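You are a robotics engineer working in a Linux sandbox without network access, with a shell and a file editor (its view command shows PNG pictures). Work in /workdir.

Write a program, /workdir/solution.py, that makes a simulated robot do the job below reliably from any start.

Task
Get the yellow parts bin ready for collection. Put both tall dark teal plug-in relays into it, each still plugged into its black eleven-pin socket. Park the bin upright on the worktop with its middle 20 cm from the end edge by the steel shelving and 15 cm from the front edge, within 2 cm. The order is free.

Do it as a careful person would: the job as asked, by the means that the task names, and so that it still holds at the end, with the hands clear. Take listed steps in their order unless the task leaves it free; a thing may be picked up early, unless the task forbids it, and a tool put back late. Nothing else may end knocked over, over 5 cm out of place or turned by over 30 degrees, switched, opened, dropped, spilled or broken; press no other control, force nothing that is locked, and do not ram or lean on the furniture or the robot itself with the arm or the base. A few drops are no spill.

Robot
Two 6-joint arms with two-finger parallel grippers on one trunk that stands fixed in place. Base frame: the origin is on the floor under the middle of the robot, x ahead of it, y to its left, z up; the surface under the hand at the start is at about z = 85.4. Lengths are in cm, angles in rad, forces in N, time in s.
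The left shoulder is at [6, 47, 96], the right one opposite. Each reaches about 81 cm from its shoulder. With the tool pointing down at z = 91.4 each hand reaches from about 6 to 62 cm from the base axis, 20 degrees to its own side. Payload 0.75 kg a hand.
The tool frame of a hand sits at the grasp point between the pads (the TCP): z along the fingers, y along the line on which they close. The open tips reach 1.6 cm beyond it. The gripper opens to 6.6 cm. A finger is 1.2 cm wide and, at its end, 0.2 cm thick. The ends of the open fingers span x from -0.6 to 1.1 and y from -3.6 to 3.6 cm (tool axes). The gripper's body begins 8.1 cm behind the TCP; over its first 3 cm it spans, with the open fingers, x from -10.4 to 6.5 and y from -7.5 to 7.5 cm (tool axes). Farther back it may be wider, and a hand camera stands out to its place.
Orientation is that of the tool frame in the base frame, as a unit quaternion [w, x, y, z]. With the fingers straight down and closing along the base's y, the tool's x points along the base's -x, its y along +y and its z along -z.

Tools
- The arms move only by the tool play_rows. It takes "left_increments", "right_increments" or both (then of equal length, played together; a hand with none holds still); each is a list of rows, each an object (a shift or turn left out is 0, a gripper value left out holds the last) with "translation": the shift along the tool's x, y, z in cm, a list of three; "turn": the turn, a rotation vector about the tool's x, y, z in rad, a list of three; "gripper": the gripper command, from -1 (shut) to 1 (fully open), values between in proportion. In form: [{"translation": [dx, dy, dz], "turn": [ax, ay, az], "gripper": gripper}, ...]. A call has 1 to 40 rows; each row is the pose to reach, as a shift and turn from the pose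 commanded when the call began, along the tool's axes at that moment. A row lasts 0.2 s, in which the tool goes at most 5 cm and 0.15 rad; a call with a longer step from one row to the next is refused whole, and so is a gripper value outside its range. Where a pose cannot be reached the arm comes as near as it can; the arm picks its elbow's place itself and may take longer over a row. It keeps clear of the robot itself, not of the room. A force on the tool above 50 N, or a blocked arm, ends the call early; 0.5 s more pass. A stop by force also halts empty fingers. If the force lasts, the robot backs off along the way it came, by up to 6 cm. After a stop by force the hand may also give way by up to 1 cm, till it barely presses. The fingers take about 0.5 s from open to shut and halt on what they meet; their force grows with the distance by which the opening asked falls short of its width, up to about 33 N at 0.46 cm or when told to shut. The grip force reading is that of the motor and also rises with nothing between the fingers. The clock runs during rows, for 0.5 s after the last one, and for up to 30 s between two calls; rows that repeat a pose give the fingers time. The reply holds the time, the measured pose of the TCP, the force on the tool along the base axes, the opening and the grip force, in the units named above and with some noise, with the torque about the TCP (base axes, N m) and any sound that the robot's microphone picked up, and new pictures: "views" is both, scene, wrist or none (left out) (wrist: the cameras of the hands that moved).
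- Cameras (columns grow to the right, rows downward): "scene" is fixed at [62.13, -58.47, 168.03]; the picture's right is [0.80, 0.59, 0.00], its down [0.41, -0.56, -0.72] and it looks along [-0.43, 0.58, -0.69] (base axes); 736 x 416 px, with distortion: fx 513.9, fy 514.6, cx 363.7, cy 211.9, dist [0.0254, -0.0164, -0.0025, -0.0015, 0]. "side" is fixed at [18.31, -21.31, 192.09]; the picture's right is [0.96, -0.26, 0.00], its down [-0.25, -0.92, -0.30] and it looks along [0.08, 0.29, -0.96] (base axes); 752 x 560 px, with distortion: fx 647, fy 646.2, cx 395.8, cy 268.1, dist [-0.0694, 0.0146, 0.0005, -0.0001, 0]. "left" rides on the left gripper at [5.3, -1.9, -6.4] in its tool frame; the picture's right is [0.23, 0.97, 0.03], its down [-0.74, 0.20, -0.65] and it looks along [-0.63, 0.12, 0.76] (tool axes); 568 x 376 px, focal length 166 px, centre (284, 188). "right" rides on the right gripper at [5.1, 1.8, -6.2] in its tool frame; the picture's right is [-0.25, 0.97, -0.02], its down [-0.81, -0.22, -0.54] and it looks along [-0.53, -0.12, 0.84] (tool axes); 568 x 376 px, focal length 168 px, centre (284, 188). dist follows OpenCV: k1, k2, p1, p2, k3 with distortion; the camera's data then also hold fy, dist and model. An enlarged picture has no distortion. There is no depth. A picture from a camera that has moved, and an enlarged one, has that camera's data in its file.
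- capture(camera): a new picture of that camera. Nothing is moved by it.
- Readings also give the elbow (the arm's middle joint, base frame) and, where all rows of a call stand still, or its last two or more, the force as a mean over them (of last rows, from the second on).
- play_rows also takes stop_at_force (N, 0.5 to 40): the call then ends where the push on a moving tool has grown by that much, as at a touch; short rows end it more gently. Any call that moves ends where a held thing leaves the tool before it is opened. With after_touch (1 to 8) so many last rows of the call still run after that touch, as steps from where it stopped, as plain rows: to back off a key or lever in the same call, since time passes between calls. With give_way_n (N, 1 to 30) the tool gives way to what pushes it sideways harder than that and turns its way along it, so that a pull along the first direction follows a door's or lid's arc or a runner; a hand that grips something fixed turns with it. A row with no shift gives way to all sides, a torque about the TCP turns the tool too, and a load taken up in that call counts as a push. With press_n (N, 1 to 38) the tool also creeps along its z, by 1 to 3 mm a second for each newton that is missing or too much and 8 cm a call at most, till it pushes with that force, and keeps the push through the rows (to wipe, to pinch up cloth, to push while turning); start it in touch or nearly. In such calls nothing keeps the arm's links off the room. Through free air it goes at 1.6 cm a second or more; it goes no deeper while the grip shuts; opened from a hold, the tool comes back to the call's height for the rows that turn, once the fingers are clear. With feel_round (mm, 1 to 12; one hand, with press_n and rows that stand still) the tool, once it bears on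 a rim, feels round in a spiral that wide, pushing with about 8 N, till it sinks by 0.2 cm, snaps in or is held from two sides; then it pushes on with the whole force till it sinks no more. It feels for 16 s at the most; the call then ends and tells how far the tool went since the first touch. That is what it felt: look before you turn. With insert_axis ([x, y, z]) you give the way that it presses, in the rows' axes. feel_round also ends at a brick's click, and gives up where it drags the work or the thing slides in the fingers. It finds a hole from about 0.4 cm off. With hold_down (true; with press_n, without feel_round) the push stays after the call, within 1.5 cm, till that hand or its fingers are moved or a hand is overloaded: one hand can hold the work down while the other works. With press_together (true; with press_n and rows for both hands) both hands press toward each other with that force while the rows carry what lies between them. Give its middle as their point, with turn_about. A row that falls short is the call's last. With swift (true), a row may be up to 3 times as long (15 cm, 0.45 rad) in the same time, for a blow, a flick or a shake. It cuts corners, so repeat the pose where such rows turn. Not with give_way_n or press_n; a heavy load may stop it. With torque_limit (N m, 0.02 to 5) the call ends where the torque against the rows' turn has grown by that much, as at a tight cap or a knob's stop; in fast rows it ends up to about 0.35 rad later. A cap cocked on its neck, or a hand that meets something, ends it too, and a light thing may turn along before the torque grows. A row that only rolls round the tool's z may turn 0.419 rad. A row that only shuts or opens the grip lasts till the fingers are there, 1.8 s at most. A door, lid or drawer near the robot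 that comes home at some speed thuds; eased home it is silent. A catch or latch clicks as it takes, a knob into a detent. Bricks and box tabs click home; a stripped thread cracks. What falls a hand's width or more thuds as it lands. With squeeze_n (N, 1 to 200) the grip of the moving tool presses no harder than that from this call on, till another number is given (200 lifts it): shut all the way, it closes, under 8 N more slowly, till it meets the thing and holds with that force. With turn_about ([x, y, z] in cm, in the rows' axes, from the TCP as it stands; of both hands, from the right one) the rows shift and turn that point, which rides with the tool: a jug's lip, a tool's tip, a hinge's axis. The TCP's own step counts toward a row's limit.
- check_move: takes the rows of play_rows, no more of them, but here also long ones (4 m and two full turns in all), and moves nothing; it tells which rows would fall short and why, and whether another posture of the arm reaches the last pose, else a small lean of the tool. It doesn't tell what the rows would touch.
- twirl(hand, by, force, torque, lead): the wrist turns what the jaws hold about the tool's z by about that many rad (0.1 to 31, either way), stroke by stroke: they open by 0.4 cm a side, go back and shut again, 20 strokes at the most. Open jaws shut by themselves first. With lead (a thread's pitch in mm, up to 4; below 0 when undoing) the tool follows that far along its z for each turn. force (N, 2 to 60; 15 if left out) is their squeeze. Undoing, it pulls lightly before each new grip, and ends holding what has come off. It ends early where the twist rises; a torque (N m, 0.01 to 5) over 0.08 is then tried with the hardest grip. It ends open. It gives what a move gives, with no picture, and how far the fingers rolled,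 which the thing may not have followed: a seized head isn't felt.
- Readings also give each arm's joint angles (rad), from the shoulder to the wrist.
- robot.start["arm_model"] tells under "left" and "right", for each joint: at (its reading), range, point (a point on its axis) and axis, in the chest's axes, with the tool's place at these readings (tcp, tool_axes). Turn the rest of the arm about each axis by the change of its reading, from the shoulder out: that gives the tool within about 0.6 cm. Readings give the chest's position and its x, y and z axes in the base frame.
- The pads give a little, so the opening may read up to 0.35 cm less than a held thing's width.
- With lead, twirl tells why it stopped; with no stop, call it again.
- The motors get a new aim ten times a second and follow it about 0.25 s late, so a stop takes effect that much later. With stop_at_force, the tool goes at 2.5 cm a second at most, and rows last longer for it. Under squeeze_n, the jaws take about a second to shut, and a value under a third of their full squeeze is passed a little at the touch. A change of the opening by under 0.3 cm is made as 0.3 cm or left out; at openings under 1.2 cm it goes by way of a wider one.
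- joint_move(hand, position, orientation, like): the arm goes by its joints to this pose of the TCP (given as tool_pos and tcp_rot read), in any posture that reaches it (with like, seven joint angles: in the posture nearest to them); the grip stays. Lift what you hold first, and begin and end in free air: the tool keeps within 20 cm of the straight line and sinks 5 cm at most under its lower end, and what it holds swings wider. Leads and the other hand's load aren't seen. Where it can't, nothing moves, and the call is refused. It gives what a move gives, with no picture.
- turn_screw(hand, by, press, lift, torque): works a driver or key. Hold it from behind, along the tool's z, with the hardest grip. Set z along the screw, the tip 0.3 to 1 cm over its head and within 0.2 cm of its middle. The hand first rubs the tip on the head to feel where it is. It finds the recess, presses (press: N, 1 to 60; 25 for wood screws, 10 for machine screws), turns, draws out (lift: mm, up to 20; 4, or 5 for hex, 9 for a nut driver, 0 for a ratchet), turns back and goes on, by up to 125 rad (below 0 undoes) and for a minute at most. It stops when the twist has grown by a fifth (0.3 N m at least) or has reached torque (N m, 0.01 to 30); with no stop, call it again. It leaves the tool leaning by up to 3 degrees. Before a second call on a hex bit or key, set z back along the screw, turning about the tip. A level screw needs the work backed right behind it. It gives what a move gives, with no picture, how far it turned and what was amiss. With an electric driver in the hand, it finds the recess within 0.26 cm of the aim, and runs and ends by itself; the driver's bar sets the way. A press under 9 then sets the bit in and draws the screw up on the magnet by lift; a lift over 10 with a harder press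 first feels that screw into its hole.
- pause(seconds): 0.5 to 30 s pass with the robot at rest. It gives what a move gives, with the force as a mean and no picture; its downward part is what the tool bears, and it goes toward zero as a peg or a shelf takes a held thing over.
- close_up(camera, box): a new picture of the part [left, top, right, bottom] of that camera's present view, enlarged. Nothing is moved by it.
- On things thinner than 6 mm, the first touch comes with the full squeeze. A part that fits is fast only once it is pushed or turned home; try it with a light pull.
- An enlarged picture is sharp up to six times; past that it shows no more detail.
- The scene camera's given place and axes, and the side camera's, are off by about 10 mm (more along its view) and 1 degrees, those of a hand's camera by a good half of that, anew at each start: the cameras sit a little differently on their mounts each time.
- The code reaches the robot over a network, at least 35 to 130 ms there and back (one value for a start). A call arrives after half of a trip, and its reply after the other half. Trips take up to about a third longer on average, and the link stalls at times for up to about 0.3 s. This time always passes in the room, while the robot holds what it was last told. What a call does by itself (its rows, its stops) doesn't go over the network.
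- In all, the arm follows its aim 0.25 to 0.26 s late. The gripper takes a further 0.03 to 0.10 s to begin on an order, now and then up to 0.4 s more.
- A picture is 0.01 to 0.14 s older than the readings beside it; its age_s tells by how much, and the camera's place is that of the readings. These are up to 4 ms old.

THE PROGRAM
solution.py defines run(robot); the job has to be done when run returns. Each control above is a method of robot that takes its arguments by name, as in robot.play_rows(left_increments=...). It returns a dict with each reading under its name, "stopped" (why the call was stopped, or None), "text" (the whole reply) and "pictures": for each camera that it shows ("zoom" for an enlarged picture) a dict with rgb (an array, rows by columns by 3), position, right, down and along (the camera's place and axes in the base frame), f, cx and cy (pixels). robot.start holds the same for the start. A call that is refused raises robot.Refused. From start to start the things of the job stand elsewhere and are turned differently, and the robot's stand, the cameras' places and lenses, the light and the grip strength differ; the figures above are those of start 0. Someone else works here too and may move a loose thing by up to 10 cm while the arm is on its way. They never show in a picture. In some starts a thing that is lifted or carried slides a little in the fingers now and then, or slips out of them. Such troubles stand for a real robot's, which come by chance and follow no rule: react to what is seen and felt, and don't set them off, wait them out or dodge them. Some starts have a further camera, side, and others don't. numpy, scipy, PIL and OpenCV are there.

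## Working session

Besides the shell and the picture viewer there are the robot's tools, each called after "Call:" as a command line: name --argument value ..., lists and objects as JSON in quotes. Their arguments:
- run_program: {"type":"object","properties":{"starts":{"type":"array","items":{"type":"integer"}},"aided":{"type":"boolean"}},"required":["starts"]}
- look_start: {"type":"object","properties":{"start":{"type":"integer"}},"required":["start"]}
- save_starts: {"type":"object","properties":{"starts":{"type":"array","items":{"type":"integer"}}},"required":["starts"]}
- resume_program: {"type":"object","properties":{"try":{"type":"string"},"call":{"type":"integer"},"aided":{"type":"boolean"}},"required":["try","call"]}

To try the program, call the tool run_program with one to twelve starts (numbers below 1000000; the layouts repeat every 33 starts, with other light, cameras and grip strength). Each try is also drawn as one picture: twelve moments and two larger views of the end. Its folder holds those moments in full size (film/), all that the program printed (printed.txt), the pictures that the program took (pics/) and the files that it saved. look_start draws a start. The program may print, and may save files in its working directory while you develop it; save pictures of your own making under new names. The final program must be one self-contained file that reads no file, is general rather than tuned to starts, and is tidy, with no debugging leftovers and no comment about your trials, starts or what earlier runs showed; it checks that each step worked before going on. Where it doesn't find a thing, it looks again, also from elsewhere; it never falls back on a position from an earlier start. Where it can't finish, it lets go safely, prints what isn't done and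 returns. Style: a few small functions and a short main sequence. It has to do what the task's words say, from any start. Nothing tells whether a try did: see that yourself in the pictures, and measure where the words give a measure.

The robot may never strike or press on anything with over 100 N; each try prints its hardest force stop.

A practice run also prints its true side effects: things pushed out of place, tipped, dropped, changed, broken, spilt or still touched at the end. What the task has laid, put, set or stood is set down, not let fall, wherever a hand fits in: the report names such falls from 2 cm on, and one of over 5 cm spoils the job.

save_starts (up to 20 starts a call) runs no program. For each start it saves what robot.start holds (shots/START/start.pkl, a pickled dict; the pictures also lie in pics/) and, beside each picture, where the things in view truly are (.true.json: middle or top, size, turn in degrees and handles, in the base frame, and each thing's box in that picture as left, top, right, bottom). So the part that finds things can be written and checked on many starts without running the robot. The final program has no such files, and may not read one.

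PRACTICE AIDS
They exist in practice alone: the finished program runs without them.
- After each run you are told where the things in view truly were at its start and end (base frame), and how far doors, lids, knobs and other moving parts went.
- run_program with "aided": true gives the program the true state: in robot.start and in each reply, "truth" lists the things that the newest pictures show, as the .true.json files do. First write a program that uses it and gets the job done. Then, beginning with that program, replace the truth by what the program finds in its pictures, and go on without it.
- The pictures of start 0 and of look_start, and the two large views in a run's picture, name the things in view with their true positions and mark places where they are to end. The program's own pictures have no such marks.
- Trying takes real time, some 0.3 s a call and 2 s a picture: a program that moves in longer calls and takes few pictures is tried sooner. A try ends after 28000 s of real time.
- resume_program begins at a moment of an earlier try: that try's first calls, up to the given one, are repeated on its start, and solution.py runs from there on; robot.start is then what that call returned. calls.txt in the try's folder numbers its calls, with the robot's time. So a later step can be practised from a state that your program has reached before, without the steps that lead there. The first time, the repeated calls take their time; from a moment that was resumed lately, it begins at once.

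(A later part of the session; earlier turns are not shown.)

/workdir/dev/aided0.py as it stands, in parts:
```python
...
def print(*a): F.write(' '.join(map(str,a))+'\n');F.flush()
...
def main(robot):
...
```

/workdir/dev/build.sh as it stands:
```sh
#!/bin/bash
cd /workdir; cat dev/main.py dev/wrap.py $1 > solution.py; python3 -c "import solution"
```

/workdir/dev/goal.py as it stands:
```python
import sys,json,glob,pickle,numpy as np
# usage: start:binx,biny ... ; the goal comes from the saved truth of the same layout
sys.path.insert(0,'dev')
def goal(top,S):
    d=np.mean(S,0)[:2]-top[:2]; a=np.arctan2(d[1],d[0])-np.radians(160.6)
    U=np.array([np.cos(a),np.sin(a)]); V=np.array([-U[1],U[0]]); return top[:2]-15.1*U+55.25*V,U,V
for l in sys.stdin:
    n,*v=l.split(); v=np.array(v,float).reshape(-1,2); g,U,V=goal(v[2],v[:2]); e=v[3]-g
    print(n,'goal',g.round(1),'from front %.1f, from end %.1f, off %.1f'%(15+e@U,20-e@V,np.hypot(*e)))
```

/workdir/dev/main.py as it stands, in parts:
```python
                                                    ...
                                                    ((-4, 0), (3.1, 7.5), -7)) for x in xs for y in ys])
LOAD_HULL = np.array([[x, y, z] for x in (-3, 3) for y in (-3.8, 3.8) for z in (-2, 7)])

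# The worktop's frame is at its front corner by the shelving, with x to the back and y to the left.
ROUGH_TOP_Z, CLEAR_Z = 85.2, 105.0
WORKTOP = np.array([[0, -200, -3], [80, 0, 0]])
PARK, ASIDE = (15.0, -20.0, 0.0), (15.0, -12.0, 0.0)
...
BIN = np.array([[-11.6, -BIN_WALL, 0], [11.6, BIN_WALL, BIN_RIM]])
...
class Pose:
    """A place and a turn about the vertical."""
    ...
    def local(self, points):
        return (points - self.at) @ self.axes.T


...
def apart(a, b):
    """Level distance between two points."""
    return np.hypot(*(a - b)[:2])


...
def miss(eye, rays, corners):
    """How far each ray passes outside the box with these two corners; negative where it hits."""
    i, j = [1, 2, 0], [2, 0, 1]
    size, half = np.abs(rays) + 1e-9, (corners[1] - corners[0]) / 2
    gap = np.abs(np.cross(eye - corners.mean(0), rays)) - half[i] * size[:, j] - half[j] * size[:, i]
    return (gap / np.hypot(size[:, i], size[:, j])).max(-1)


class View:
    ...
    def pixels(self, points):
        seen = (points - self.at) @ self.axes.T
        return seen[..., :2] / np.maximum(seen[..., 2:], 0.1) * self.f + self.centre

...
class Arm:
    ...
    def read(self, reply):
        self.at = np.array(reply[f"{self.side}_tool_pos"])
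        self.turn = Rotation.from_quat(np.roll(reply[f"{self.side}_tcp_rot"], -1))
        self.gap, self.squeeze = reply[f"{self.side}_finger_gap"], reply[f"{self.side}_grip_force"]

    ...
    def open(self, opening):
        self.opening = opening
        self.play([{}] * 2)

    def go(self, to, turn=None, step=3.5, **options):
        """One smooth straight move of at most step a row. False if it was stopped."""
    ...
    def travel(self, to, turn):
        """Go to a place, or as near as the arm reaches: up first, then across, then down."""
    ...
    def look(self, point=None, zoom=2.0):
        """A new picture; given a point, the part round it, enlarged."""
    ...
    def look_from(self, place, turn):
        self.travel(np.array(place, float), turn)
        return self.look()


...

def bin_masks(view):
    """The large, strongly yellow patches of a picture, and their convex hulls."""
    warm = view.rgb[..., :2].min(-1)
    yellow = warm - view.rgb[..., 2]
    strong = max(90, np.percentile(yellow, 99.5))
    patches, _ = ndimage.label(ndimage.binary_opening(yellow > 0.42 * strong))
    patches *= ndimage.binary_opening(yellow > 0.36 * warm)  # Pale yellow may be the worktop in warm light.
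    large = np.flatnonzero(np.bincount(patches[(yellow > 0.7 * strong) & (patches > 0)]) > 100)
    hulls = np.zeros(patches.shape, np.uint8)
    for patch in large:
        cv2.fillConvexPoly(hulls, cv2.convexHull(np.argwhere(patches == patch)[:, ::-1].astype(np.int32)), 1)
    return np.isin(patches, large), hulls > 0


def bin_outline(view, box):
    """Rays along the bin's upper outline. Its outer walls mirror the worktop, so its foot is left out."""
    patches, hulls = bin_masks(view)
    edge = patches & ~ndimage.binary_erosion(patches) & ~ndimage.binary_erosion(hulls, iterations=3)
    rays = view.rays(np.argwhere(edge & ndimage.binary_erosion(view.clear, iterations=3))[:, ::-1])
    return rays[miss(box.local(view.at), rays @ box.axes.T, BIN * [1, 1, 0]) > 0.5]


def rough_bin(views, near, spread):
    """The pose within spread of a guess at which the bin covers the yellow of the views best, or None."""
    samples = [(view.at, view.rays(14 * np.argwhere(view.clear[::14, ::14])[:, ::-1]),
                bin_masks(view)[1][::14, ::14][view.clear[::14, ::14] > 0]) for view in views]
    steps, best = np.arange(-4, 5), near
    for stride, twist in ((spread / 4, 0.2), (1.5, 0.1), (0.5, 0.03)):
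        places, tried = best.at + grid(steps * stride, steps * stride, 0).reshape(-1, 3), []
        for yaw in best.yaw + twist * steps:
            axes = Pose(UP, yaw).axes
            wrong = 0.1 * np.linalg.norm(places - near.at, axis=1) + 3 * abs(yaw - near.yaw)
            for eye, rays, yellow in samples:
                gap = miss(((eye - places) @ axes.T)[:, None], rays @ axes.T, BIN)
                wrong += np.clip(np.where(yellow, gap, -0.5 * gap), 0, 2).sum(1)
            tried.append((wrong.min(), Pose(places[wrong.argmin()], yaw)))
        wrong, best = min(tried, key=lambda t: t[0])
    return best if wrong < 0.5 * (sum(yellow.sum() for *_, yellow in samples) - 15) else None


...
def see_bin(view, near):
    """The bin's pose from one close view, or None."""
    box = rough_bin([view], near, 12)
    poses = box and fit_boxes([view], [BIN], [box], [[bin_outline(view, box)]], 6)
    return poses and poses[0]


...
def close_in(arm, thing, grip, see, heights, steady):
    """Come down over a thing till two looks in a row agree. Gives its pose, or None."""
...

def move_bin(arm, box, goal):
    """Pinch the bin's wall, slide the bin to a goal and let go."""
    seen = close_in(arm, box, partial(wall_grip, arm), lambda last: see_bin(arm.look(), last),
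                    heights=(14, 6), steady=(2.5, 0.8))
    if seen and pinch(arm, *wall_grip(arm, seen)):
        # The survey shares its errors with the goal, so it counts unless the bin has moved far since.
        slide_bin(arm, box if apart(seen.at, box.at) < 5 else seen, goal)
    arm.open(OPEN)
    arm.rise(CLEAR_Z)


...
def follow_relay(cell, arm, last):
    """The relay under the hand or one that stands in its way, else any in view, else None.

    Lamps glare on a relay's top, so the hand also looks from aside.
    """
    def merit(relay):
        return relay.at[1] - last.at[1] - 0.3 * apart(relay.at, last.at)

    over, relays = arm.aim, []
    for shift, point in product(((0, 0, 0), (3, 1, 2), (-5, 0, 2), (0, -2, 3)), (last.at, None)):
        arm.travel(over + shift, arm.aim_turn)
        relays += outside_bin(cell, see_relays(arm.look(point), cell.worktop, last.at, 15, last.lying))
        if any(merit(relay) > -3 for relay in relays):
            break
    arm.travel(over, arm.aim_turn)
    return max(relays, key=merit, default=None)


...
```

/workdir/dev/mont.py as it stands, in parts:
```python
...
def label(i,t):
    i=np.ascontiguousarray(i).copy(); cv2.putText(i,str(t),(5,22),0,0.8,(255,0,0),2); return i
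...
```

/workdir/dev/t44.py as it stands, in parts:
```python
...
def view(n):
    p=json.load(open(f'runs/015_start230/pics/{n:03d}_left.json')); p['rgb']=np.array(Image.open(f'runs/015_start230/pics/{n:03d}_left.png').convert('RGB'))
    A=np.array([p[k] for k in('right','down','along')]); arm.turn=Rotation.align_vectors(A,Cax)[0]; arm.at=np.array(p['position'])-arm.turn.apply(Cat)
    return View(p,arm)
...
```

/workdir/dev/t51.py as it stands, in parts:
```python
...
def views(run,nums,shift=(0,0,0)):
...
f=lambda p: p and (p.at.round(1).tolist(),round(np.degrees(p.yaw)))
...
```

```bash
cd /workdir && python3 - <<'E'
s=open('dev/main.py').read()
old=s[s.index('def bin_masks'):s.index('def rough_bin')]
new='''def bin_masks(view):
    """The large, strongly yellow patches of a picture, and their hull, which bridges glare and the fingers."""
    warm = view.rgb[..., :2].min(-1)
    yellow = warm - view.rgb[..., 2]
    strong = max(90, np.percentile(yellow, 99.5))
    patches, _ = ndimage.label(ndimage.binary_opening(yellow > 0.42 * strong))
    patches *= ndimage.binary_opening(yellow > 0.36 * warm)  # Pale yellow may be the worktop in warm light.
    large = np.isin(patches, np.flatnonzero(np.bincount(patches[(yellow > 0.7 * strong) & (patches > 0)]) > 100))
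    hull = np.zeros(large.shape, np.uint8)
    if large.any():
        cv2.fillConvexPoly(hull, cv2.convexHull(np.argwhere(large)[:, ::-1].astype(np.int32)), 1)
    return large, hull > 0


def bin_outline(view, box):
    """Rays along the bin's upper outline. Its outer walls mirror the worktop, so its foot is left out."""
    patches, hull = bin_masks(view)
    edge = patches & ~ndimage.binary_erosion(patches) & ~ndimage.binary_erosion(hull, iterations=3)
    rays = view.rays(np.argwhere(edge & ndimage.binary_erosion(view.clear, iterations=3))[:, ::-1])
    return rays[miss(box.local(view.at), rays @ box.axes.T, BIN * [1, 1, 0]) > 0.5]


'''
open('dev/main.py','w').write(s.replace(old,new))
E
python3 dev/t51.py; cat dev/t52.py
```

```text
24 ([55.9, -1.0, 85.1], -4) ([55.4, -1.1, 85.1], -4)
26 ([56.9, -1.0, 85.1], -6) ([55.0, -1.1, 85.1], -6)
38 ([55.9, -1.0, 85.1], -4) ([55.4, -1.1, 85.1], -4)
40 ([52.9, -0.5, 85.1], -2) ([54.9, -1.2, 85.1], -6)
52 ([55.9, -1.0, 85.1], -4) ([55.4, -1.3, 85.1], -5)
55 ([54.9, -3.5, 85.1], -23) ([54.9, -1.1, 85.1], -6)
68 ([55.9, -1.0, 85.1], -6) ([55.7, -0.8, 85.1], -5)
70 ([57.4, -1.0, 85.1], -6) ([55.1, -1.2, 85.1], -6)
82 ([56.4, -1.0, 85.1], -4) ([55.6, -0.9, 85.1], -5)
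84 ([56.4, -1.0, 85.1], -6) ([54.9, -1.2, 85.1], -6)
96 ([55.9, -1.0, 85.1], -4) ([55.4, -1.1, 85.1], -4)
98 ([55.9, -1.0, 85.1], -6) ([55.0, -1.2, 85.1], -6)
[[212.0, 161.0, 32.0], [250.0, 222.0, 179.0], [251.0, 220.0, 177.0], [238.0, 192.0, 79.0], [217.0, 165.0, 54.0], [177.0, 165.0, 168.0]]
import sys,glob,numpy as np,cv2,pickle
sys.path.insert(0,'dev')
from main import *
from PIL import Image
from multiprocessing import Pool
class V: pass
def one(f):
    v=V(); v.rgb=cv2.GaussianBlur(np.asarray(Image.open(f).convert('RGB'),np.float32),(0,0),0.7)
    p,h=bin_masks(v); L,n=ndimage.label(p)
    if n<2: return None
    big=np.bincount(L[L>0]).argmax(); d=ndimage.distance_transform_edt(L!=big)
    return f,max(d[L==i].min() for i in range(1,n+1))
if __name__=='__main__':
    cv2.setNumThreads(1)
    fs=[f for f in sorted(glob.glob('runs/0[12]*/pics/*_left.png')) if '/000_' not in f and f>'runs/014']
    with Pool() as P: R=[r for r in P.map(one,fs,20) if r]
    print(len(fs),len(R),np.histogram([r[1] for r in R],[0,20,40,60,80,100,150,600])); pickle.dump(R,open('/tmp/R.pkl','wb'))
    R.sort(key=lambda r:-r[1]); sel=[R[i] for i in np.unique(np.geomspace(1,len(R)*0.5,22).astype(int)-1)][:18]; ims=[]
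    for f,d in sel:
        v=V(); im=np.array(Image.open(f).convert('RGB')); v.rgb=cv2.GaussianBlur(im.astype(np.float32),(0,0),0.7); p,h=bin_masks(v)
        im[p&~ndimage.binary_erosion(p,iterations=3)]=(255,0,0); im=cv2.resize(im,(240,159),interpolation=cv2.INTER_AREA); cv2.putText(im,'%s %d'%(f.split('start')[1][:5],d),(2,12),0,0.45,(0,255,0)); ims.append(im)
    ims+=[ims[0]*0]*(18-len(ims)); Image.fromarray(np.vstack([np.hstack(ims[i:i+6]) for i in(0,6,12)])).save('/tmp/a.png')
```

View /tmp/a.png

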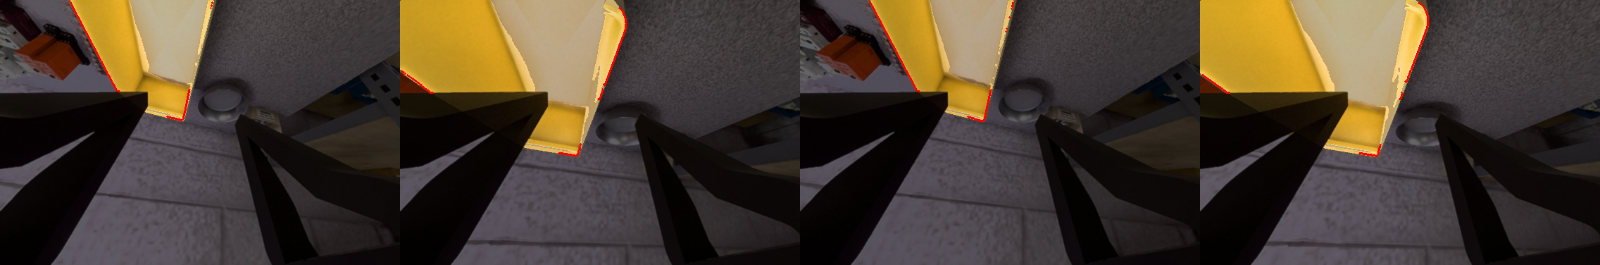

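```bash
cd /workdir && python3 - <<'E'
s=open('dev/main.py').read()
s=s.replace('''LOAD_HULL = np.array([[x, y, z] for x in (-3, 3) for y in (-3.8, 3.8) for z in (-2, 7)])
''','''LOAD_HULL = np.array([[x, y, z] for x in (-3, 3) for y in (-3.8, 3.8) for z in (-2, 7)])

# Lamps glare on the bin and on the relays' tops, so a hand that sees nothing looks again with these shifts.
LOOK_SHIFTS = ((0, 0, 0), (3, 1, 2), (-5, 0, 2), (0, -2, 3))
''')
s=s.replace('''    """The relay under the hand or one that stands in its way, else any in view, else None.

    Lamps glare on a relay's top, so the hand also looks from aside.
    """
''','''    """The relay under the hand or one that stands in its way, else any in view, else None."""
''')
s=s.replace("product(((0, 0, 0), (3, 1, 2), (-5, 0, 2), (0, -2, 3)), (last.at, None))","product(LOOK_SHIFTS, (last.at, None))")
s=s.replace('''def move_bin(arm, box, goal):
    """Pinch the bin's wall, slide the bin to a goal and let go."""
    seen = close_in(arm, box, partial(wall_grip, arm), lambda last: see_bin(arm.look(), last),
                    heights=(14, 6), steady=(2.5, 0.8))
''','''def follow_bin(arm, last):
    """The pose of the bin under the hand, or None."""
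    over = arm.aim
    looks = (see_bin(arm.look_from(over + shift, arm.aim_turn), last) for shift in LOOK_SHIFTS)
    seen = next(filter(None, looks), None)
    arm.travel(over, arm.aim_turn)
    return seen


def move_bin(arm, box, goal):
    """Pinch the bin's wall, slide the bin to a goal and let go."""
    seen = close_in(arm, box, partial(wall_grip, arm), partial(follow_bin, arm), heights=(14, 6), steady=(2.5, 0.8))
''')
open('dev/main.py','w').write(s)
E
diff dev/main_v11.py dev/main.py | head -80; awk 'length>120' dev/main.py
cat > dev/t53.py <<'E'
import sys,glob,json,numpy as np,cv2,pickle
sys.path.insert(0,'dev')
import main as N, main_v11 as O
from t51 import views,f
from scipy import ndimage
from multiprocessing import Pool
def one(p):
    run=p.split('/')[1]; n=int(p[-12:-9]); v=views(run,[n])[0]
    if ndimage.label(N.bin_masks(v)[0])[1]<2: return None
    if v.hand[2]>113: return None
    near=N.Pose([v.hand[0]+2,v.hand[1]-3,85.2],0)
    o,nw=O.see_bin(v,near),N.see_bin(v,near)
    return p,v.hand.round(0).tolist(),f(o),f(nw),(N.apart(o.at,nw.at) if o and nw else None)
if __name__=='__main__':
    cv2.setNumThreads(1)
    fs=[p for p in sorted(glob.glob('runs/0[12]*/pics/*_left.png')) if '/000_' not in p and p>'runs/019' and not p.startswith(('runs/021','runs/022'))]
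    with Pool() as P: R=[r for r in P.map(one,fs,10) if r]
    both=[r[4] for r in R if r[4] is not None]
    print(len(fs),len(R),'both',len(both),np.percentile(both,[50,90,99,100]).round(2),'neither',sum(not r[2] and not r[3] for r in R))
    for r in R:
        if bool(r[2])!=bool(r[3]) or (r[4] or 0)>0.4: print(r)
E
OMP_NUM_THREADS=1 timeout 550 python3 dev/t53.py
```

```text
24a25,27
> # Lamps glare on the bin and on the relays' tops, so a hand that sees nothing looks again with these shifts.
> LOOK_SHIFTS = ((0, 0, 0), (3, 1, 2), (-5, 0, 2), (0, -2, 3))
> 
257c260
<     """The large, strongly yellow patches of a picture, and their convex hulls."""
---
>     """The large, strongly yellow patches of a picture, and their hull, which bridges glare and the fingers."""
263,267c266,270
<     large = np.flatnonzero(np.bincount(patches[(yellow > 0.7 * strong) & (patches > 0)]) > 100)
<     hulls = np.zeros(patches.shape, np.uint8)
<     for patch in large:
<         cv2.fillConvexPoly(hulls, cv2.convexHull(np.argwhere(patches == patch)[:, ::-1].astype(np.int32)), 1)
<     return np.isin(patches, large), hulls > 0
---
>     large = np.isin(patches, np.flatnonzero(np.bincount(patches[(yellow > 0.7 * strong) & (patches > 0)]) > 100))
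>     hull = np.zeros(large.shape, np.uint8)
>     if large.any():
>         cv2.fillConvexPoly(hull, cv2.convexHull(np.argwhere(large)[:, ::-1].astype(np.int32)), 1)
>     return large, hull > 0
272,273c275,276
<     patches, hulls = bin_masks(view)
<     edge = patches & ~ndimage.binary_erosion(patches) & ~ndimage.binary_erosion(hulls, iterations=3)
---
>     patches, hull = bin_masks(view)
>     edge = patches & ~ndimage.binary_erosion(patches) & ~ndimage.binary_erosion(hull, iterations=3)
580a584,592
> def follow_bin(arm, last):
>     """The pose of the bin under the hand, or None."""
>     over = arm.aim
>     looks = (see_bin(arm.look_from(over + shift, arm.aim_turn), last) for shift in LOOK_SHIFTS)
>     seen = next(filter(None, looks), None)
>     arm.travel(over, arm.aim_turn)
>     return seen
> 
> 
583,584c595
<     seen = close_in(arm, box, partial(wall_grip, arm), lambda last: see_bin(arm.look(), last),
<                     heights=(14, 6), steady=(2.5, 0.8))
---
>     seen = close_in(arm, box, partial(wall_grip, arm), partial(follow_bin, arm), heights=(14, 6), steady=(2.5, 0.8))
677,680c688
<     """The relay under the hand or one that stands in its way, else any in view, else None.
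< 
<     Lamps glare on a relay's top, so the hand also looks from aside.
<     """
---
>     """The relay under the hand or one that stands in its way, else any in view, else None."""
685c693
<     for shift, point in product(((0, 0, 0), (3, 1, 2), (-5, 0, 2), (0, -2, 3)), (last.at, None)):
---
>     for shift, point in product(LOOK_SHIFTS, (last.at, None)):
1155 137 both 77 [ 0.    0.21  4.13 13.71] neither 47
('runs/019_start1577/pics/017_left.png', [29.0, 38.0, 112.0], None, ([39.1, 17.3, 85.2], 65), None)
('runs/019_start4781/pics/019_left.png', [31.0, 28.0, 112.0], None, ([44.1, 6.9, 85.2], -3), None)
('runs/020_start9903/pics/026_left.png', [45.0, 18.0, 100.0], ([34.1, 4.3, 85.2], 17), None, None)
('runs/020_start9903/pics/033_left.png', [32.0, 26.0, 112.0], None, ([44.7, 4.0, 85.2], -2), None)
('runs/020_start9911/pics/019_left.png', [29.0, 28.0, 112.0], ([27.2, 6.6, 85.2], 101), ([40.5, 3.2, 85.2], 1), np.float64(13.712266774549297))
('runs/020_start9928/pics/034_left.png', [49.0, 33.0, 101.0], ([47.8, 24.5, 85.2], 1), ([48.1, 23.9, 85.2], 3), np.float64(0.6169390235442234))
('runs/020_start9928/pics/038_left.png', [49.0, 33.0, 101.0], ([47.7, 24.4, 85.2], 1), ([48.3, 23.5, 85.2], 5), np.float64(1.1050166130510573))
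('runs/020_start9932/pics/029_left.png', [43.0, 15.0, 110.0], None, ([44.8, 5.2, 85.2], -1), None)
('runs/020_start9932/pics/041_left.png', [44.0, 16.0, 110.0], ([44.5, 4.8, 85.2], 1), ([44.0, 5.0, 85.2], 0), np.float64(0.5220617504953521))
('runs/023_start13216/pics/201_left.png', [40.0, 22.0, 111.0], ([38.0, 21.4, 85.1], -3), ([37.7, 21.1, 85.2], -3), np.float64(0.42847303123437425))
('runs/023_start13227/pics/016_left.png', [37.0, 34.0, 112.0], None, ([45.0, 7.0, 85.2], 4), None)
('runs/024_start16505/pics/026_left.png', [49.0, 7.0, 101.0], None, ([55.0, -1.1, 85.2], -6), None)
('runs/024_start16505/pics/040_left.png', [50.0, 7.0, 101.0], None, ([54.9, -1.2, 85.2], -6), None)
('runs/024_start16505/pics/055_left.png', [50.0, 8.0, 102.0], None, ([54.9, -1.1, 85.2], -6), None)
('runs/024_start16505/pics/070_left.png', [50.0, 8.0, 100.0], None, ([55.0, -1.2, 85.2], -6), None)
('runs/024_start16505/pics/084_left.png', [50.0, 8.0, 100.0], None, ([54.9, -1.2, 85.2], -6), None)
('runs/024_start16505/pics/098_left.png', [50.0, 8.0, 100.0], None, ([55.0, -1.2, 85.2], -6), None)
('runs/024_start16528/pics/017_left.png', [32.0, 41.0, 112.0], None, ([43.2, 18.2, 85.2], 4), None)
```

```bash
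cd /workdir && cat > dev/t54.py <<'E'
import sys,glob,json,numpy as np,cv2,pickle
sys.path.insert(0,'dev')
import main as N, main_v11 as O
from t51 import views,f
from PIL import Image
rows=[]
for M in (O,N):
    ims=[]
    for run,n in (('020_start9928',34),('020_start9928',38),('020_start9903',26),('020_start9932',29)):
        v=views(run,[n])[0]; near=N.Pose([v.hand[0]+2,v.hand[1]-7,85.2],0)
        r=M.rough_bin([v],near,12); s=M.see_bin(v,near); print(run,n,f(r),f(s))
        p,h=M.bin_masks(v); im=v.rgb.copy(); im[~h]*=0.5; im[h&~p]*=0.75; im=im.astype(np.uint8)
        for q in v.pixels(v.at+M.bin_outline(v,r or near)): cv2.circle(im,tuple(int(t) for t in q),2,(255,0,0),-1)
        ims.append(cv2.resize(im,(400,265)))
    rows.append(np.hstack(ims))
Image.fromarray(np.vstack(rows)).save('/tmp/a.png')
E
python3 dev/t54.py; sed -n 28,52p runs/020_start9928/calls.txt | cut -c1-150
```

```text
020_start9928 34 ([48.9, 25.0, 85.2], 3) ([47.8, 24.5, 85.2], 1)
020_start9928 38 ([48.8, 24.8, 85.2], 3) ([47.7, 24.4, 85.2], 1)
020_start9903 26 ([34.3, 3.8, 85.2], 15) ([34.1, 4.3, 85.2], 17)
020_start9932 29 None None
020_start9928 34 ([47.4, 24.5, 85.2], 2) ([48.1, 23.9, 85.2], 3)
020_start9928 38 ([48.8, 24.8, 85.2], 3) ([48.3, 23.5, 85.2], 5)
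020_start9903 26 ([35.3, 5.3, 85.2], 0) None
020_start9932 29 ([44.8, 5.9, 85.2], 0) ([44.8, 5.2, 85.2], -1)
28 35.4 s play_rows
29 35.5 s capture
30 36.8 s play_rows
31 36.9 s capture
32 38.3 s play_rows
33 38.3 s capture
34 39.7 s play_rows
35 40.8 s play_rows
36 42.0 s play_rows
37 43.2 s play_rows
38 44.2 s play_rows
39 45.6 s play_rows
40 46.7 s play_rows
41 48.1 s play_rows
42 50.1 s play_rows
43 51.3 s play_rows
44 52.6 s play_rows
45 54.4 s play_rows
46 56.4 s play_rows
47 56.5 s capture
48 58.7 s play_rows
49 58.8 s capture
50 61.2 s play_rows
51 61.2 s capture
52 65.5 s play_rows
```

View /tmp/a.png

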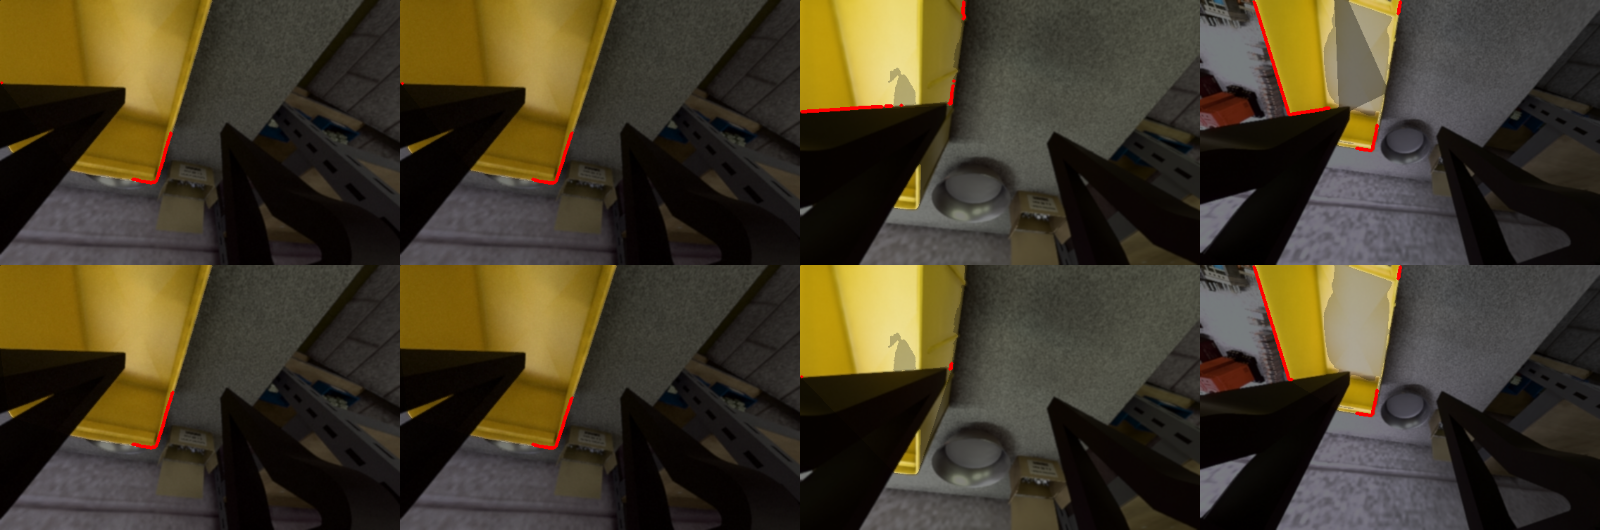

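```bash
cd /workdir && cp dev/main.py dev/main_v12.py && cp dev/main.py solution.py && python3 -c "import solution" && python3 -m pyflakes solution.py 2>/dev/null; wc -l solution.py; for d in runs/024_*; do echo $d $(tail -1 $d/calls.txt); done; cat dev/sheet2.py
```

```text
796 solution.py
runs/024_start16500 191 284.2 s capture
runs/024_start16503 169 250.4 s capture
runs/024_start16505 93 122.5 s play_rows
runs/024_start16506 167 252.3 s capture
runs/024_start16509 162 246.9 s capture
runs/024_start16511 228 366.7 s capture
runs/024_start16514 162 255.1 s capture
runs/024_start16518 167 257.6 s capture
runs/024_start16523 162 239.4 s capture
runs/024_start16526 187 272.6 s capture
runs/024_start16528 192 296.2 s capture
runs/024_start16531 163 262.4 s capture
import sys,glob,os
from PIL import Image,ImageDraw
d,lo,hi,out=sys.argv[1],int(sys.argv[2]),int(sys.argv[3]),sys.argv[4]
cols=int(sys.argv[5]) if len(sys.argv)>5 else 5
fs=[f for f in sorted(glob.glob(d+'/pics/*.png')) if lo<=int(os.path.basename(f)[:3])<=hi]
w=1600//cols;h=int(w*376/568)
S=Image.new('RGB',(w*cols,h*((len(fs)+cols-1)//cols)))
for i,f in enumerate(fs):
    im=Image.open(f).convert('RGB').resize((w,h)); ImageDraw.Draw(im).text((3,3),os.path.basename(f),fill=(255,0,255)); S.paste(im,(i%cols*w,i//cols*h))
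S.save(out)
```

Call:
run_program --starts '[16505]'

```text
start 16505: the program ran to its end; ended at 285 s after 187 calls; force stops 0; side effects: none; picture: runs/025_start16505/film.png
truly, at the start (base frame, cm): eleven-pin relay socket middle [33.2, -20.0, 86.3], turned -94.0 degrees; parts bin middle [55.4, -0.5, 91.4], turned -94.0 degrees; eleven-pin relay socket middle [32.9, -24.1, 86.3], turned -94.0 degrees; sorting worktop top [54.9, -31.5, 85.1], turned -94.0 degrees; relay test button middle [33.2, -20.5, 93.4], slid to -0.0 (shut 0.0, open 0.2); relay test button middle [32.8, -24.6, 93.4], slid to -0.0 (shut 0.0, open 0.2); teal plug-in relay middle [33.2, -20.0, 89.7], turned -94.0 degrees; teal plug-in relay middle [32.9, -24.1, 89.7], turned -94.0 degrees; eight-pin relay socket middle [33.1, -15.0, 86.3], turned -90.0 degrees; relay armature middle [40.7, -18.4, 86.6], slid to -0.0 (shut 0.0, open 0.2); miniature relay middle [42.3, -14.6, 86.2], turned -94.0 degrees; miniature relay middle [42.9, -11.4, 86.2], turned -100.0 degrees; eight-pin relay middle [43.4, -18.5, 86.8], turned -94.0 degrees; overload relay middle [32.2, -31.4, 88.4], turned -93.0 degrees; relay armature middle [41.1, -22.1, 86.6], slid to -0.0 (shut 0.0, open 0.2); eleven-pin relay middle [43.7, -22.2, 86.8], turned -92.0 degrees
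truly, at the end (base frame, cm): eleven-pin relay socket middle [48.7, 25.2, 86.7], turned -2.0 degrees; parts bin middle [43.7, 25.4, 91.4], turned -93.0 degrees; eleven-pin relay socket middle [39.6, 25.8, 86.7], turned -1.0 degrees; sorting worktop top [54.9, -31.5, 85.1], turned -94.0 degrees; 0.1-30 s delay dial middle [37.7, -41.4, 97.7], turned to 0.0 degrees (shut -135.0, open 135.0); timer release catch middle [35.6, -41.4, 94.2], turned to -0.0 degrees (shut 0.0, open 16.0); pneumatic timer middle [37.7, -41.4, 94.8], turned -89.0 degrees; 10-180 s delay dial middle [29.8, -41.3, 90.4], turned to -0.0 degrees (shut -135.0, open 135.0); overload relay middle [32.2, -31.4, 88.4], turned -93.0 degrees; relay test button middle [40.1, 25.8, 93.8], slid to -0.0 (shut 0.0, open 0.2); pneumatic timer middle [29.8, -41.3, 87.6], turned -87.0 degrees; timer release catch middle [27.7, -41.4, 87.0], turned to -0.0 degrees (shut 0.0, open 16.0); teal plug-in relay middle [39.6, 25.8, 90.1], turned -1.0 degrees; overload relay middle [39.5, -31.2, 88.4], turned -91.0 degrees; control relay middle [37.6, -41.4, 88.8], turned -89.0 degrees; relay test button middle [49.2, 25.2, 93.8], slid to -0.0 (shut 0.0, open 0.2)
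truly, parts that move: relay test button slides from 0 (shut) to 2 (open) mm: -0 at the start, -0 to -0 on the way, -0 at the end; relay armature slides from 0 (shut) to 2 (open) mm: -0 at the start, -0 to -0 on the way, -0 at the end; 0.1-30 s delay dial turns from -135 (shut) to 135 (open) degrees: 0 at the start, 0 to 0 on the way, 0 at the end; timer release catch turns from 0 (shut) to 16 (open) degrees: -0 at the start, -0 to -0 on the way, -0 at the end; 10-180 s delay dial turns from -135 (shut) to 135 (open) degrees: -0 at the start, -0 to -0 on the way, -0 at the end; overload stop button slides from 0 (shut) to 2 (open) mm: -0 at the start, -0 to -0 on the way, -0 at the end; overload reset button slides from 0 (shut) to 2 (open) mm: -0 at the start, -0 to -0 on the way, -0 at the end; timer release catch turns from 0 (shut) to 16 (open) degrees: -0 at the start, -0 to -0 on the way, -0 at the end
```

```bash
cd /workdir && echo "16505 33.2 -20.0 32.9 -24.1 54.9 -31.5 43.7 25.4" | python3 dev/goal.py; cat runs/025_start16505/printed.txt; ls runs/024_start16511/pics/*.png | wc -l; python3 dev/sheet2.py runs/024_start16511 48 230 /tmp/a.png 10
```

```text
16505 goal [43.7 24.7] from front 15.0, from end 19.3, off 0.7
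57
```

View /tmp/a.png

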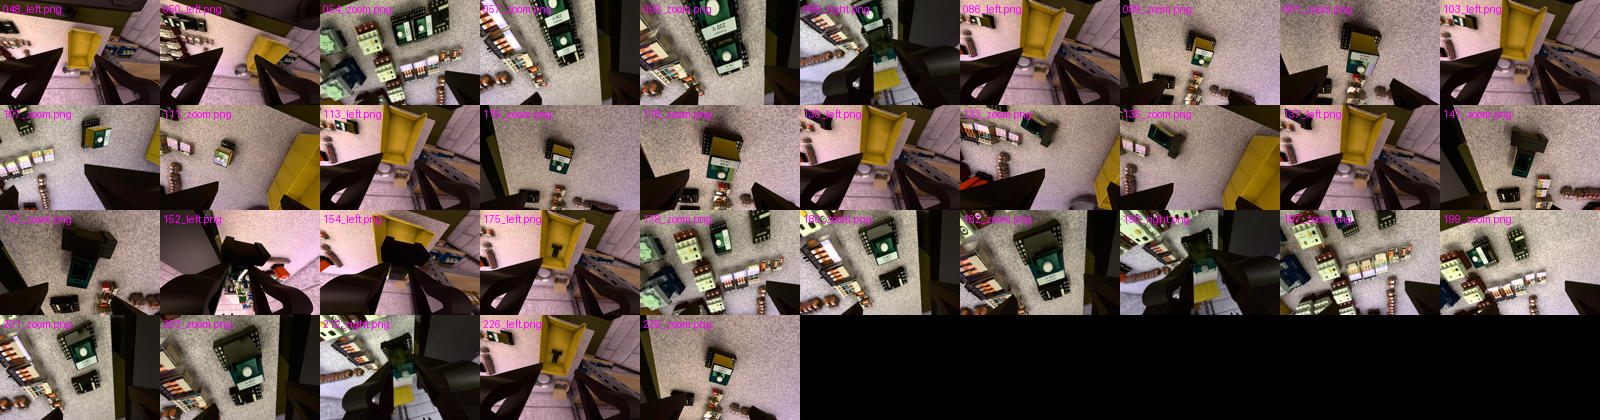

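Call:
run_program --starts '[19801,19802,19804,19807,19808,19810,19812,19813,19815,19816,19817,19819]'

```text
start 19801: the program ran to its end; ended at 277 s after 181 calls; force stops 0; side effects: none; picture: runs/026_start19801/film.png
truly, at the start (base frame, cm): eleven-pin relay socket middle [28.9, -16.9, 85.8], turned -92.0 degrees; parts bin middle [35.7, 11.1, 90.9], turned -92.0 degrees; eleven-pin relay socket middle [28.7, -21.0, 85.8], turned -92.0 degrees; sorting worktop top [51.0, -27.7, 84.6], turned -92.0 degrees; relay test button middle [28.9, -17.4, 92.9], slid to -0.0 (shut 0.0, open 0.2); relay test button middle [28.7, -21.5, 92.9], slid to -0.0 (shut 0.0, open 0.2); teal plug-in relay middle [28.9, -16.9, 89.2], turned -92.0 degrees; teal plug-in relay middle [28.7, -21.0, 89.2], turned -92.0 degrees; eight-pin relay socket middle [28.6, -11.9, 85.8], turned -89.0 degrees; relay armature middle [36.4, -15.0, 86.2], slid to -0.0 (shut 0.0, open 0.2); miniature relay middle [38.4, -8.0, 85.7], turned -98.0 degrees; miniature relay middle [37.9, -11.2, 85.7], turned -92.0 degrees; eight-pin relay middle [39.0, -15.1, 86.4], turned -92.0 degrees; relay armature middle [36.8, -18.7, 86.2], slid to -0.0 (shut 0.0, open 0.2); eleven-pin relay middle [39.5, -18.7, 86.4], turned -90.0 degrees; relay armature middle [36.5, -22.4, 86.2], slid to -0.0 (shut 0.0, open 0.2)
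truly, at the end (base frame, cm): eleven-pin relay socket middle [42.9, 26.5, 86.2], turned -3.0 degrees; parts bin middle [38.0, 27.6, 90.9], turned -93.0 degrees; eleven-pin relay socket middle [34.5, 27.8, 86.2], turned -5.0 degrees; sorting worktop top [51.0, -27.7, 84.6], turned -92.0 degrees; 0.1-30 s delay dial middle [34.1, -38.1, 97.2], turned to 0.0 degrees (shut -135.0, open 135.0); timer release catch middle [32.0, -38.2, 93.8], turned to -0.0 degrees (shut 0.0, open 16.0); pneumatic timer middle [34.1, -38.1, 94.3], turned -87.0 degrees; 10-180 s delay dial middle [25.7, -39.1, 90.0], turned to -0.0 degrees (shut -135.0, open 135.0); overload relay middle [28.2, -28.3, 87.9], turned -91.0 degrees; pneumatic timer middle [25.7, -39.1, 87.1], turned -86.0 degrees; control relay middle [33.9, -38.1, 88.3], turned -87.0 degrees; timer release catch middle [23.6, -39.3, 86.5], turned to -0.0 degrees (shut 0.0, open 16.0); overload relay middle [35.5, -27.8, 87.9], turned -89.0 degrees; relay test button middle [35.0, 27.7, 93.3], slid to -0.0 (shut 0.0, open 0.2); teal plug-in relay middle [34.5, 27.8, 89.6], turned -4.0 degrees; auxiliary contact block middle [25.2, -46.3, 86.5], turned -92.0 degrees
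truly, parts that move: relay test button slides from 0 (shut) to 2 (open) mm: -0 at the start, -0 to -0 on the way, -0 at the end; relay armature slides from 0 (shut) to 2 (open) mm: -0 at the start, -0 to -0 on the way, -0 at the end; 0.1-30 s delay dial turns from -135 (shut) to 135 (open) degrees: 0 at the start, 0 to 0 on the way, 0 at the end; timer release catch turns from 0 (shut) to 16 (open) degrees: -0 at the start, -0 to -0 on the way, -0 at the end; 10-180 s delay dial turns from -135 (shut) to 135 (open) degrees: -0 at the start, -0 to -0 on the way, -0 at the end; timer release catch turns from 0 (shut) to 16 (open) degrees: -0 at the start, -0 to -0 on the way, -0 at the end; overload stop button slides from 0 (shut) to 2 (open) mm: -0 at the start, -0 to -0 on the way, -0 at the end; timer release catch turns from 0 (shut) to 16 (open) degrees: -0 at the start, -0 to -0 on the way, -0 at the end

start 19802: the program ran to its end; ended at 273 s after 182 calls; force stops 0; side effects: none; picture: runs/026_start19802/film.png
truly, at the start (base frame, cm): eleven-pin relay socket middle [35.1, -24.3, 87.1], turned -96.0 degrees; parts bin middle [39.6, 9.4, 92.2], turned -96.0 degrees; eleven-pin relay socket middle [34.6, -28.4, 87.1], turned -96.0 degrees; sorting worktop top [56.4, -36.5, 85.9], turned -96.0 degrees; relay test button middle [35.1, -24.8, 94.2], slid to -0.0 (shut 0.0, open 0.2); relay test button middle [34.6, -28.9, 94.2], slid to -0.0 (shut 0.0, open 0.2); teal plug-in relay middle [35.1, -24.3, 90.5], turned -96.0 degrees; teal plug-in relay middle [34.6, -28.4, 90.5], turned -96.0 degrees; eight-pin relay socket middle [35.2, -19.3, 87.1], turned -92.0 degrees; miniature relay middle [45.1, -16.1, 87.0], turned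 -102.0 degrees; relay armature middle [42.7, -22.9, 87.5], slid to -0.0 (shut 0.0, open 0.2); miniature relay middle [44.4, -19.2, 87.0], turned -96.0 degrees; eight-pin relay middle [45.3, -23.2, 87.7], turned -96.0 degrees; relay armature middle [42.9, -26.6, 87.5], slid to -0.0 (shut 0.0, open 0.2); overload relay middle [33.7, -35.6, 89.2], turned -95.0 degrees; eleven-pin relay middle [45.5, -26.8, 87.7], turned -94.0 degrees
truly, at the end (base frame, cm): eleven-pin relay socket middle [52.2, 19.6, 87.5], turned -5.0 degrees; parts bin middle [47.1, 20.5, 92.2], turned -96.0 degrees; eleven-pin relay socket middle [42.9, 20.9, 87.5], turned -5.0 degrees; sorting worktop top [56.4, -36.5, 85.9], turned -96.0 degrees; 0.1-30 s delay dial middle [38.9, -45.8, 98.5], turned to 0.0 degrees (shut -135.0, open 135.0); overload relay middle [33.7, -35.6, 89.2], turned -95.0 degrees; relay test button middle [43.4, 20.8, 94.6], slid to -0.0 (shut 0.0, open 0.2); 10-180 s delay dial middle [30.3, -44.4, 91.3], turned to -0.0 degrees (shut -135.0, open 135.0); timer release catch middle [36.8, -45.8, 95.1], turned to -0.0 degrees (shut 0.0, open 16.0); pneumatic timer middle [38.9, -45.8, 95.6], turned -91.0 degrees; teal plug-in relay middle [42.9, 20.9, 90.9], turned -5.0 degrees; pneumatic timer middle [30.3, -44.4, 88.4], turned -68.0 degrees; timer release catch middle [28.3, -45.1, 87.8], turned to -0.0 degrees (shut 0.0, open 16.0); overload relay middle [41.0, -35.7, 89.2], turned -93.0 degrees; eight-pin relay socket middle [35.2, -19.3, 87.1], turned -92.0 degrees; relay test button middle [52.7, 19.5, 94.6], slid to -0.0 (shut 0.0, open 0.2)
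truly, parts that move: relay test button slides from 0 (shut) to 2 (open) mm: -0 at the start, -0 to -0 on the way, -0 at the end; relay armature slides from 0 (shut) to 2 (open) mm: -0 at the start, -0 to -0 on the way, -0 at the end; 0.1-30 s delay dial turns from -135 (shut) to 135 (open) degrees: 0 at the start, 0 to 0 on the way, 0 at the end; 10-180 s delay dial turns from -135 (shut) to 135 (open) degrees: -0 at the start, -0 to -0 on the way, -0 at the end; timer release catch turns from 0 (shut) to 16 (open) degrees: -0 at the start, -0 to -0 on the way, -0 at the end; overload stop button slides from 0 (shut) to 2 (open) mm: -0 at the start, -0 to -0 on the way, -0 at the end; left screw box flap turns from 0 (shut) to 104 (open) degrees: 104 at the start, 104 to 104 on the way, 104 at the end; right screw box flap turns from 0 (shut) to 112 (open) degrees: 112 at the start, 112 to 112 on the way, 112 at the end

start 19804: the program ran to its end; ended at 264 s after 174 calls; force stops 0; side effects: none; picture: runs/026_start19804/film.png
truly, at the start (base frame, cm): eleven-pin relay socket middle [30.3, -20.4, 87.1], turned -89.0 degrees; parts bin middle [52.7, 0.1, 92.2], turned -89.0 degrees; eleven-pin relay socket middle [30.3, -24.5, 87.1], turned -89.0 degrees; sorting worktop top [52.9, -29.8, 85.9], turned -89.0 degrees; relay test button middle [30.3, -20.9, 94.2], slid to -0.0 (shut 0.0, open 0.2); relay test button middle [30.3, -25.0, 94.2], slid to -0.0 (shut 0.0, open 0.2); teal plug-in relay middle [30.3, -20.4, 90.5], turned -89.0 degrees; teal plug-in relay middle [30.3, -24.5, 90.5], turned -89.0 degrees; eight-pin relay socket middle [29.7, -15.4, 87.1], turned -85.0 degrees; relay armature middle [37.6, -18.1, 87.4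], slid to -0.0 (shut 0.0, open 0.2); eight-pin relay middle [40.2, -18.0, 87.6], turned -89.0 degrees; miniature relay middle [38.8, -14.2, 87.0], turned -89.0 degrees; miniature relay middle [39.1, -11.0, 87.0], turned -95.0 degrees; relay armature middle [38.3, -21.7, 87.4], slid to -0.0 (shut 0.0, open 0.2); overload relay middle [30.3, -31.8, 89.2], turned -88.0 degrees; eleven-pin relay middle [40.9, -21.6, 87.6], turned -87.0 degrees
truly, at the end (base frame, cm): eleven-pin relay socket middle [41.0, 25.7, 87.5], turned 0.0 degrees; parts bin middle [35.9, 25.9, 92.2], turned -89.0 degrees; eleven-pin relay socket middle [31.9, 26.1, 87.5], turned 1.0 degrees; sorting worktop top [52.9, -29.8, 85.9], turned -89.0 degrees; 0.1-30 s delay dial middle [36.7, -41.3, 98.5], turned to 0.0 degrees (shut -135.0, open 135.0); timer release catch middle [34.6, -41.5, 95.0], turned to -0.0 degrees (shut 0.0, open 16.0); pneumatic timer middle [36.7, -41.3, 95.6], turned -84.0 degrees; overload relay middle [30.3, -31.8, 89.2], turned -88.0 degrees; overload stop button middle [37.6, -29.3, 92.5], slid to -0.0 (shut 0.0, open 0.2); 10-180 s delay dial middle [28.8, -41.9, 91.2], turned to -0.0 degrees (shut -135.0, open 135.0); pneumatic timer middle [28.8, -41.9, 88.4], turned -81.0 degrees; overload relay middle [37.5, -30.9, 89.2], turned -86.0 degrees; timer release catch middle [26.8, -42.2, 87.8], turned to -0.0 degrees (shut 0.0, open 16.0); relay test button middle [32.3, 26.0, 94.6], slid to -0.0 (shut 0.0, open 0.2); control relay middle [36.6, -41.3, 89.6], turned -84.0 degrees; relay armature middle [38.2, -25.5, 87.4], slid to -0.0 (shut 0.0, open 0.2)
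truly, parts that move: relay test button slides from 0 (shut) to 2 (open) mm: -0 at the start, -0 to -0 on the way, -0 at the end; relay armature slides from 0 (shut) to 2 (open) mm: -0 at the start, -0 to -0 on the way, -0 at the end; 0.1-30 s delay dial turns from -135 (shut) to 135 (open) degrees: 0 at the start, 0 to 0 on the way, 0 at the end; timer release catch turns from 0 (shut) to 16 (open) degrees: -0 at the start, -0 to -0 on the way, -0 at the end; 10-180 s delay dial turns from -135 (shut) to 135 (open) degrees: -0 at the start, -0 to -0 on the way, -0 at the end; overload stop button slides from 0 (shut) to 2 (open) mm: -0 at the start, -0 to -0 on the way, -0 at the end; overload reset button slides from 0 (shut) to 2 (open) mm: -0 at the start, -0 to -0 on the way, -0 at the end; right screw box flap turns from 0 (shut) to 112 (open) degrees: 112 at the start, 112 to 112 on the way, 112 at the end

start 19807: the program ran to its end; ended at 246 s after 169 calls; force stops 0; side effects: none; picture: runs/026_start19807/film.png
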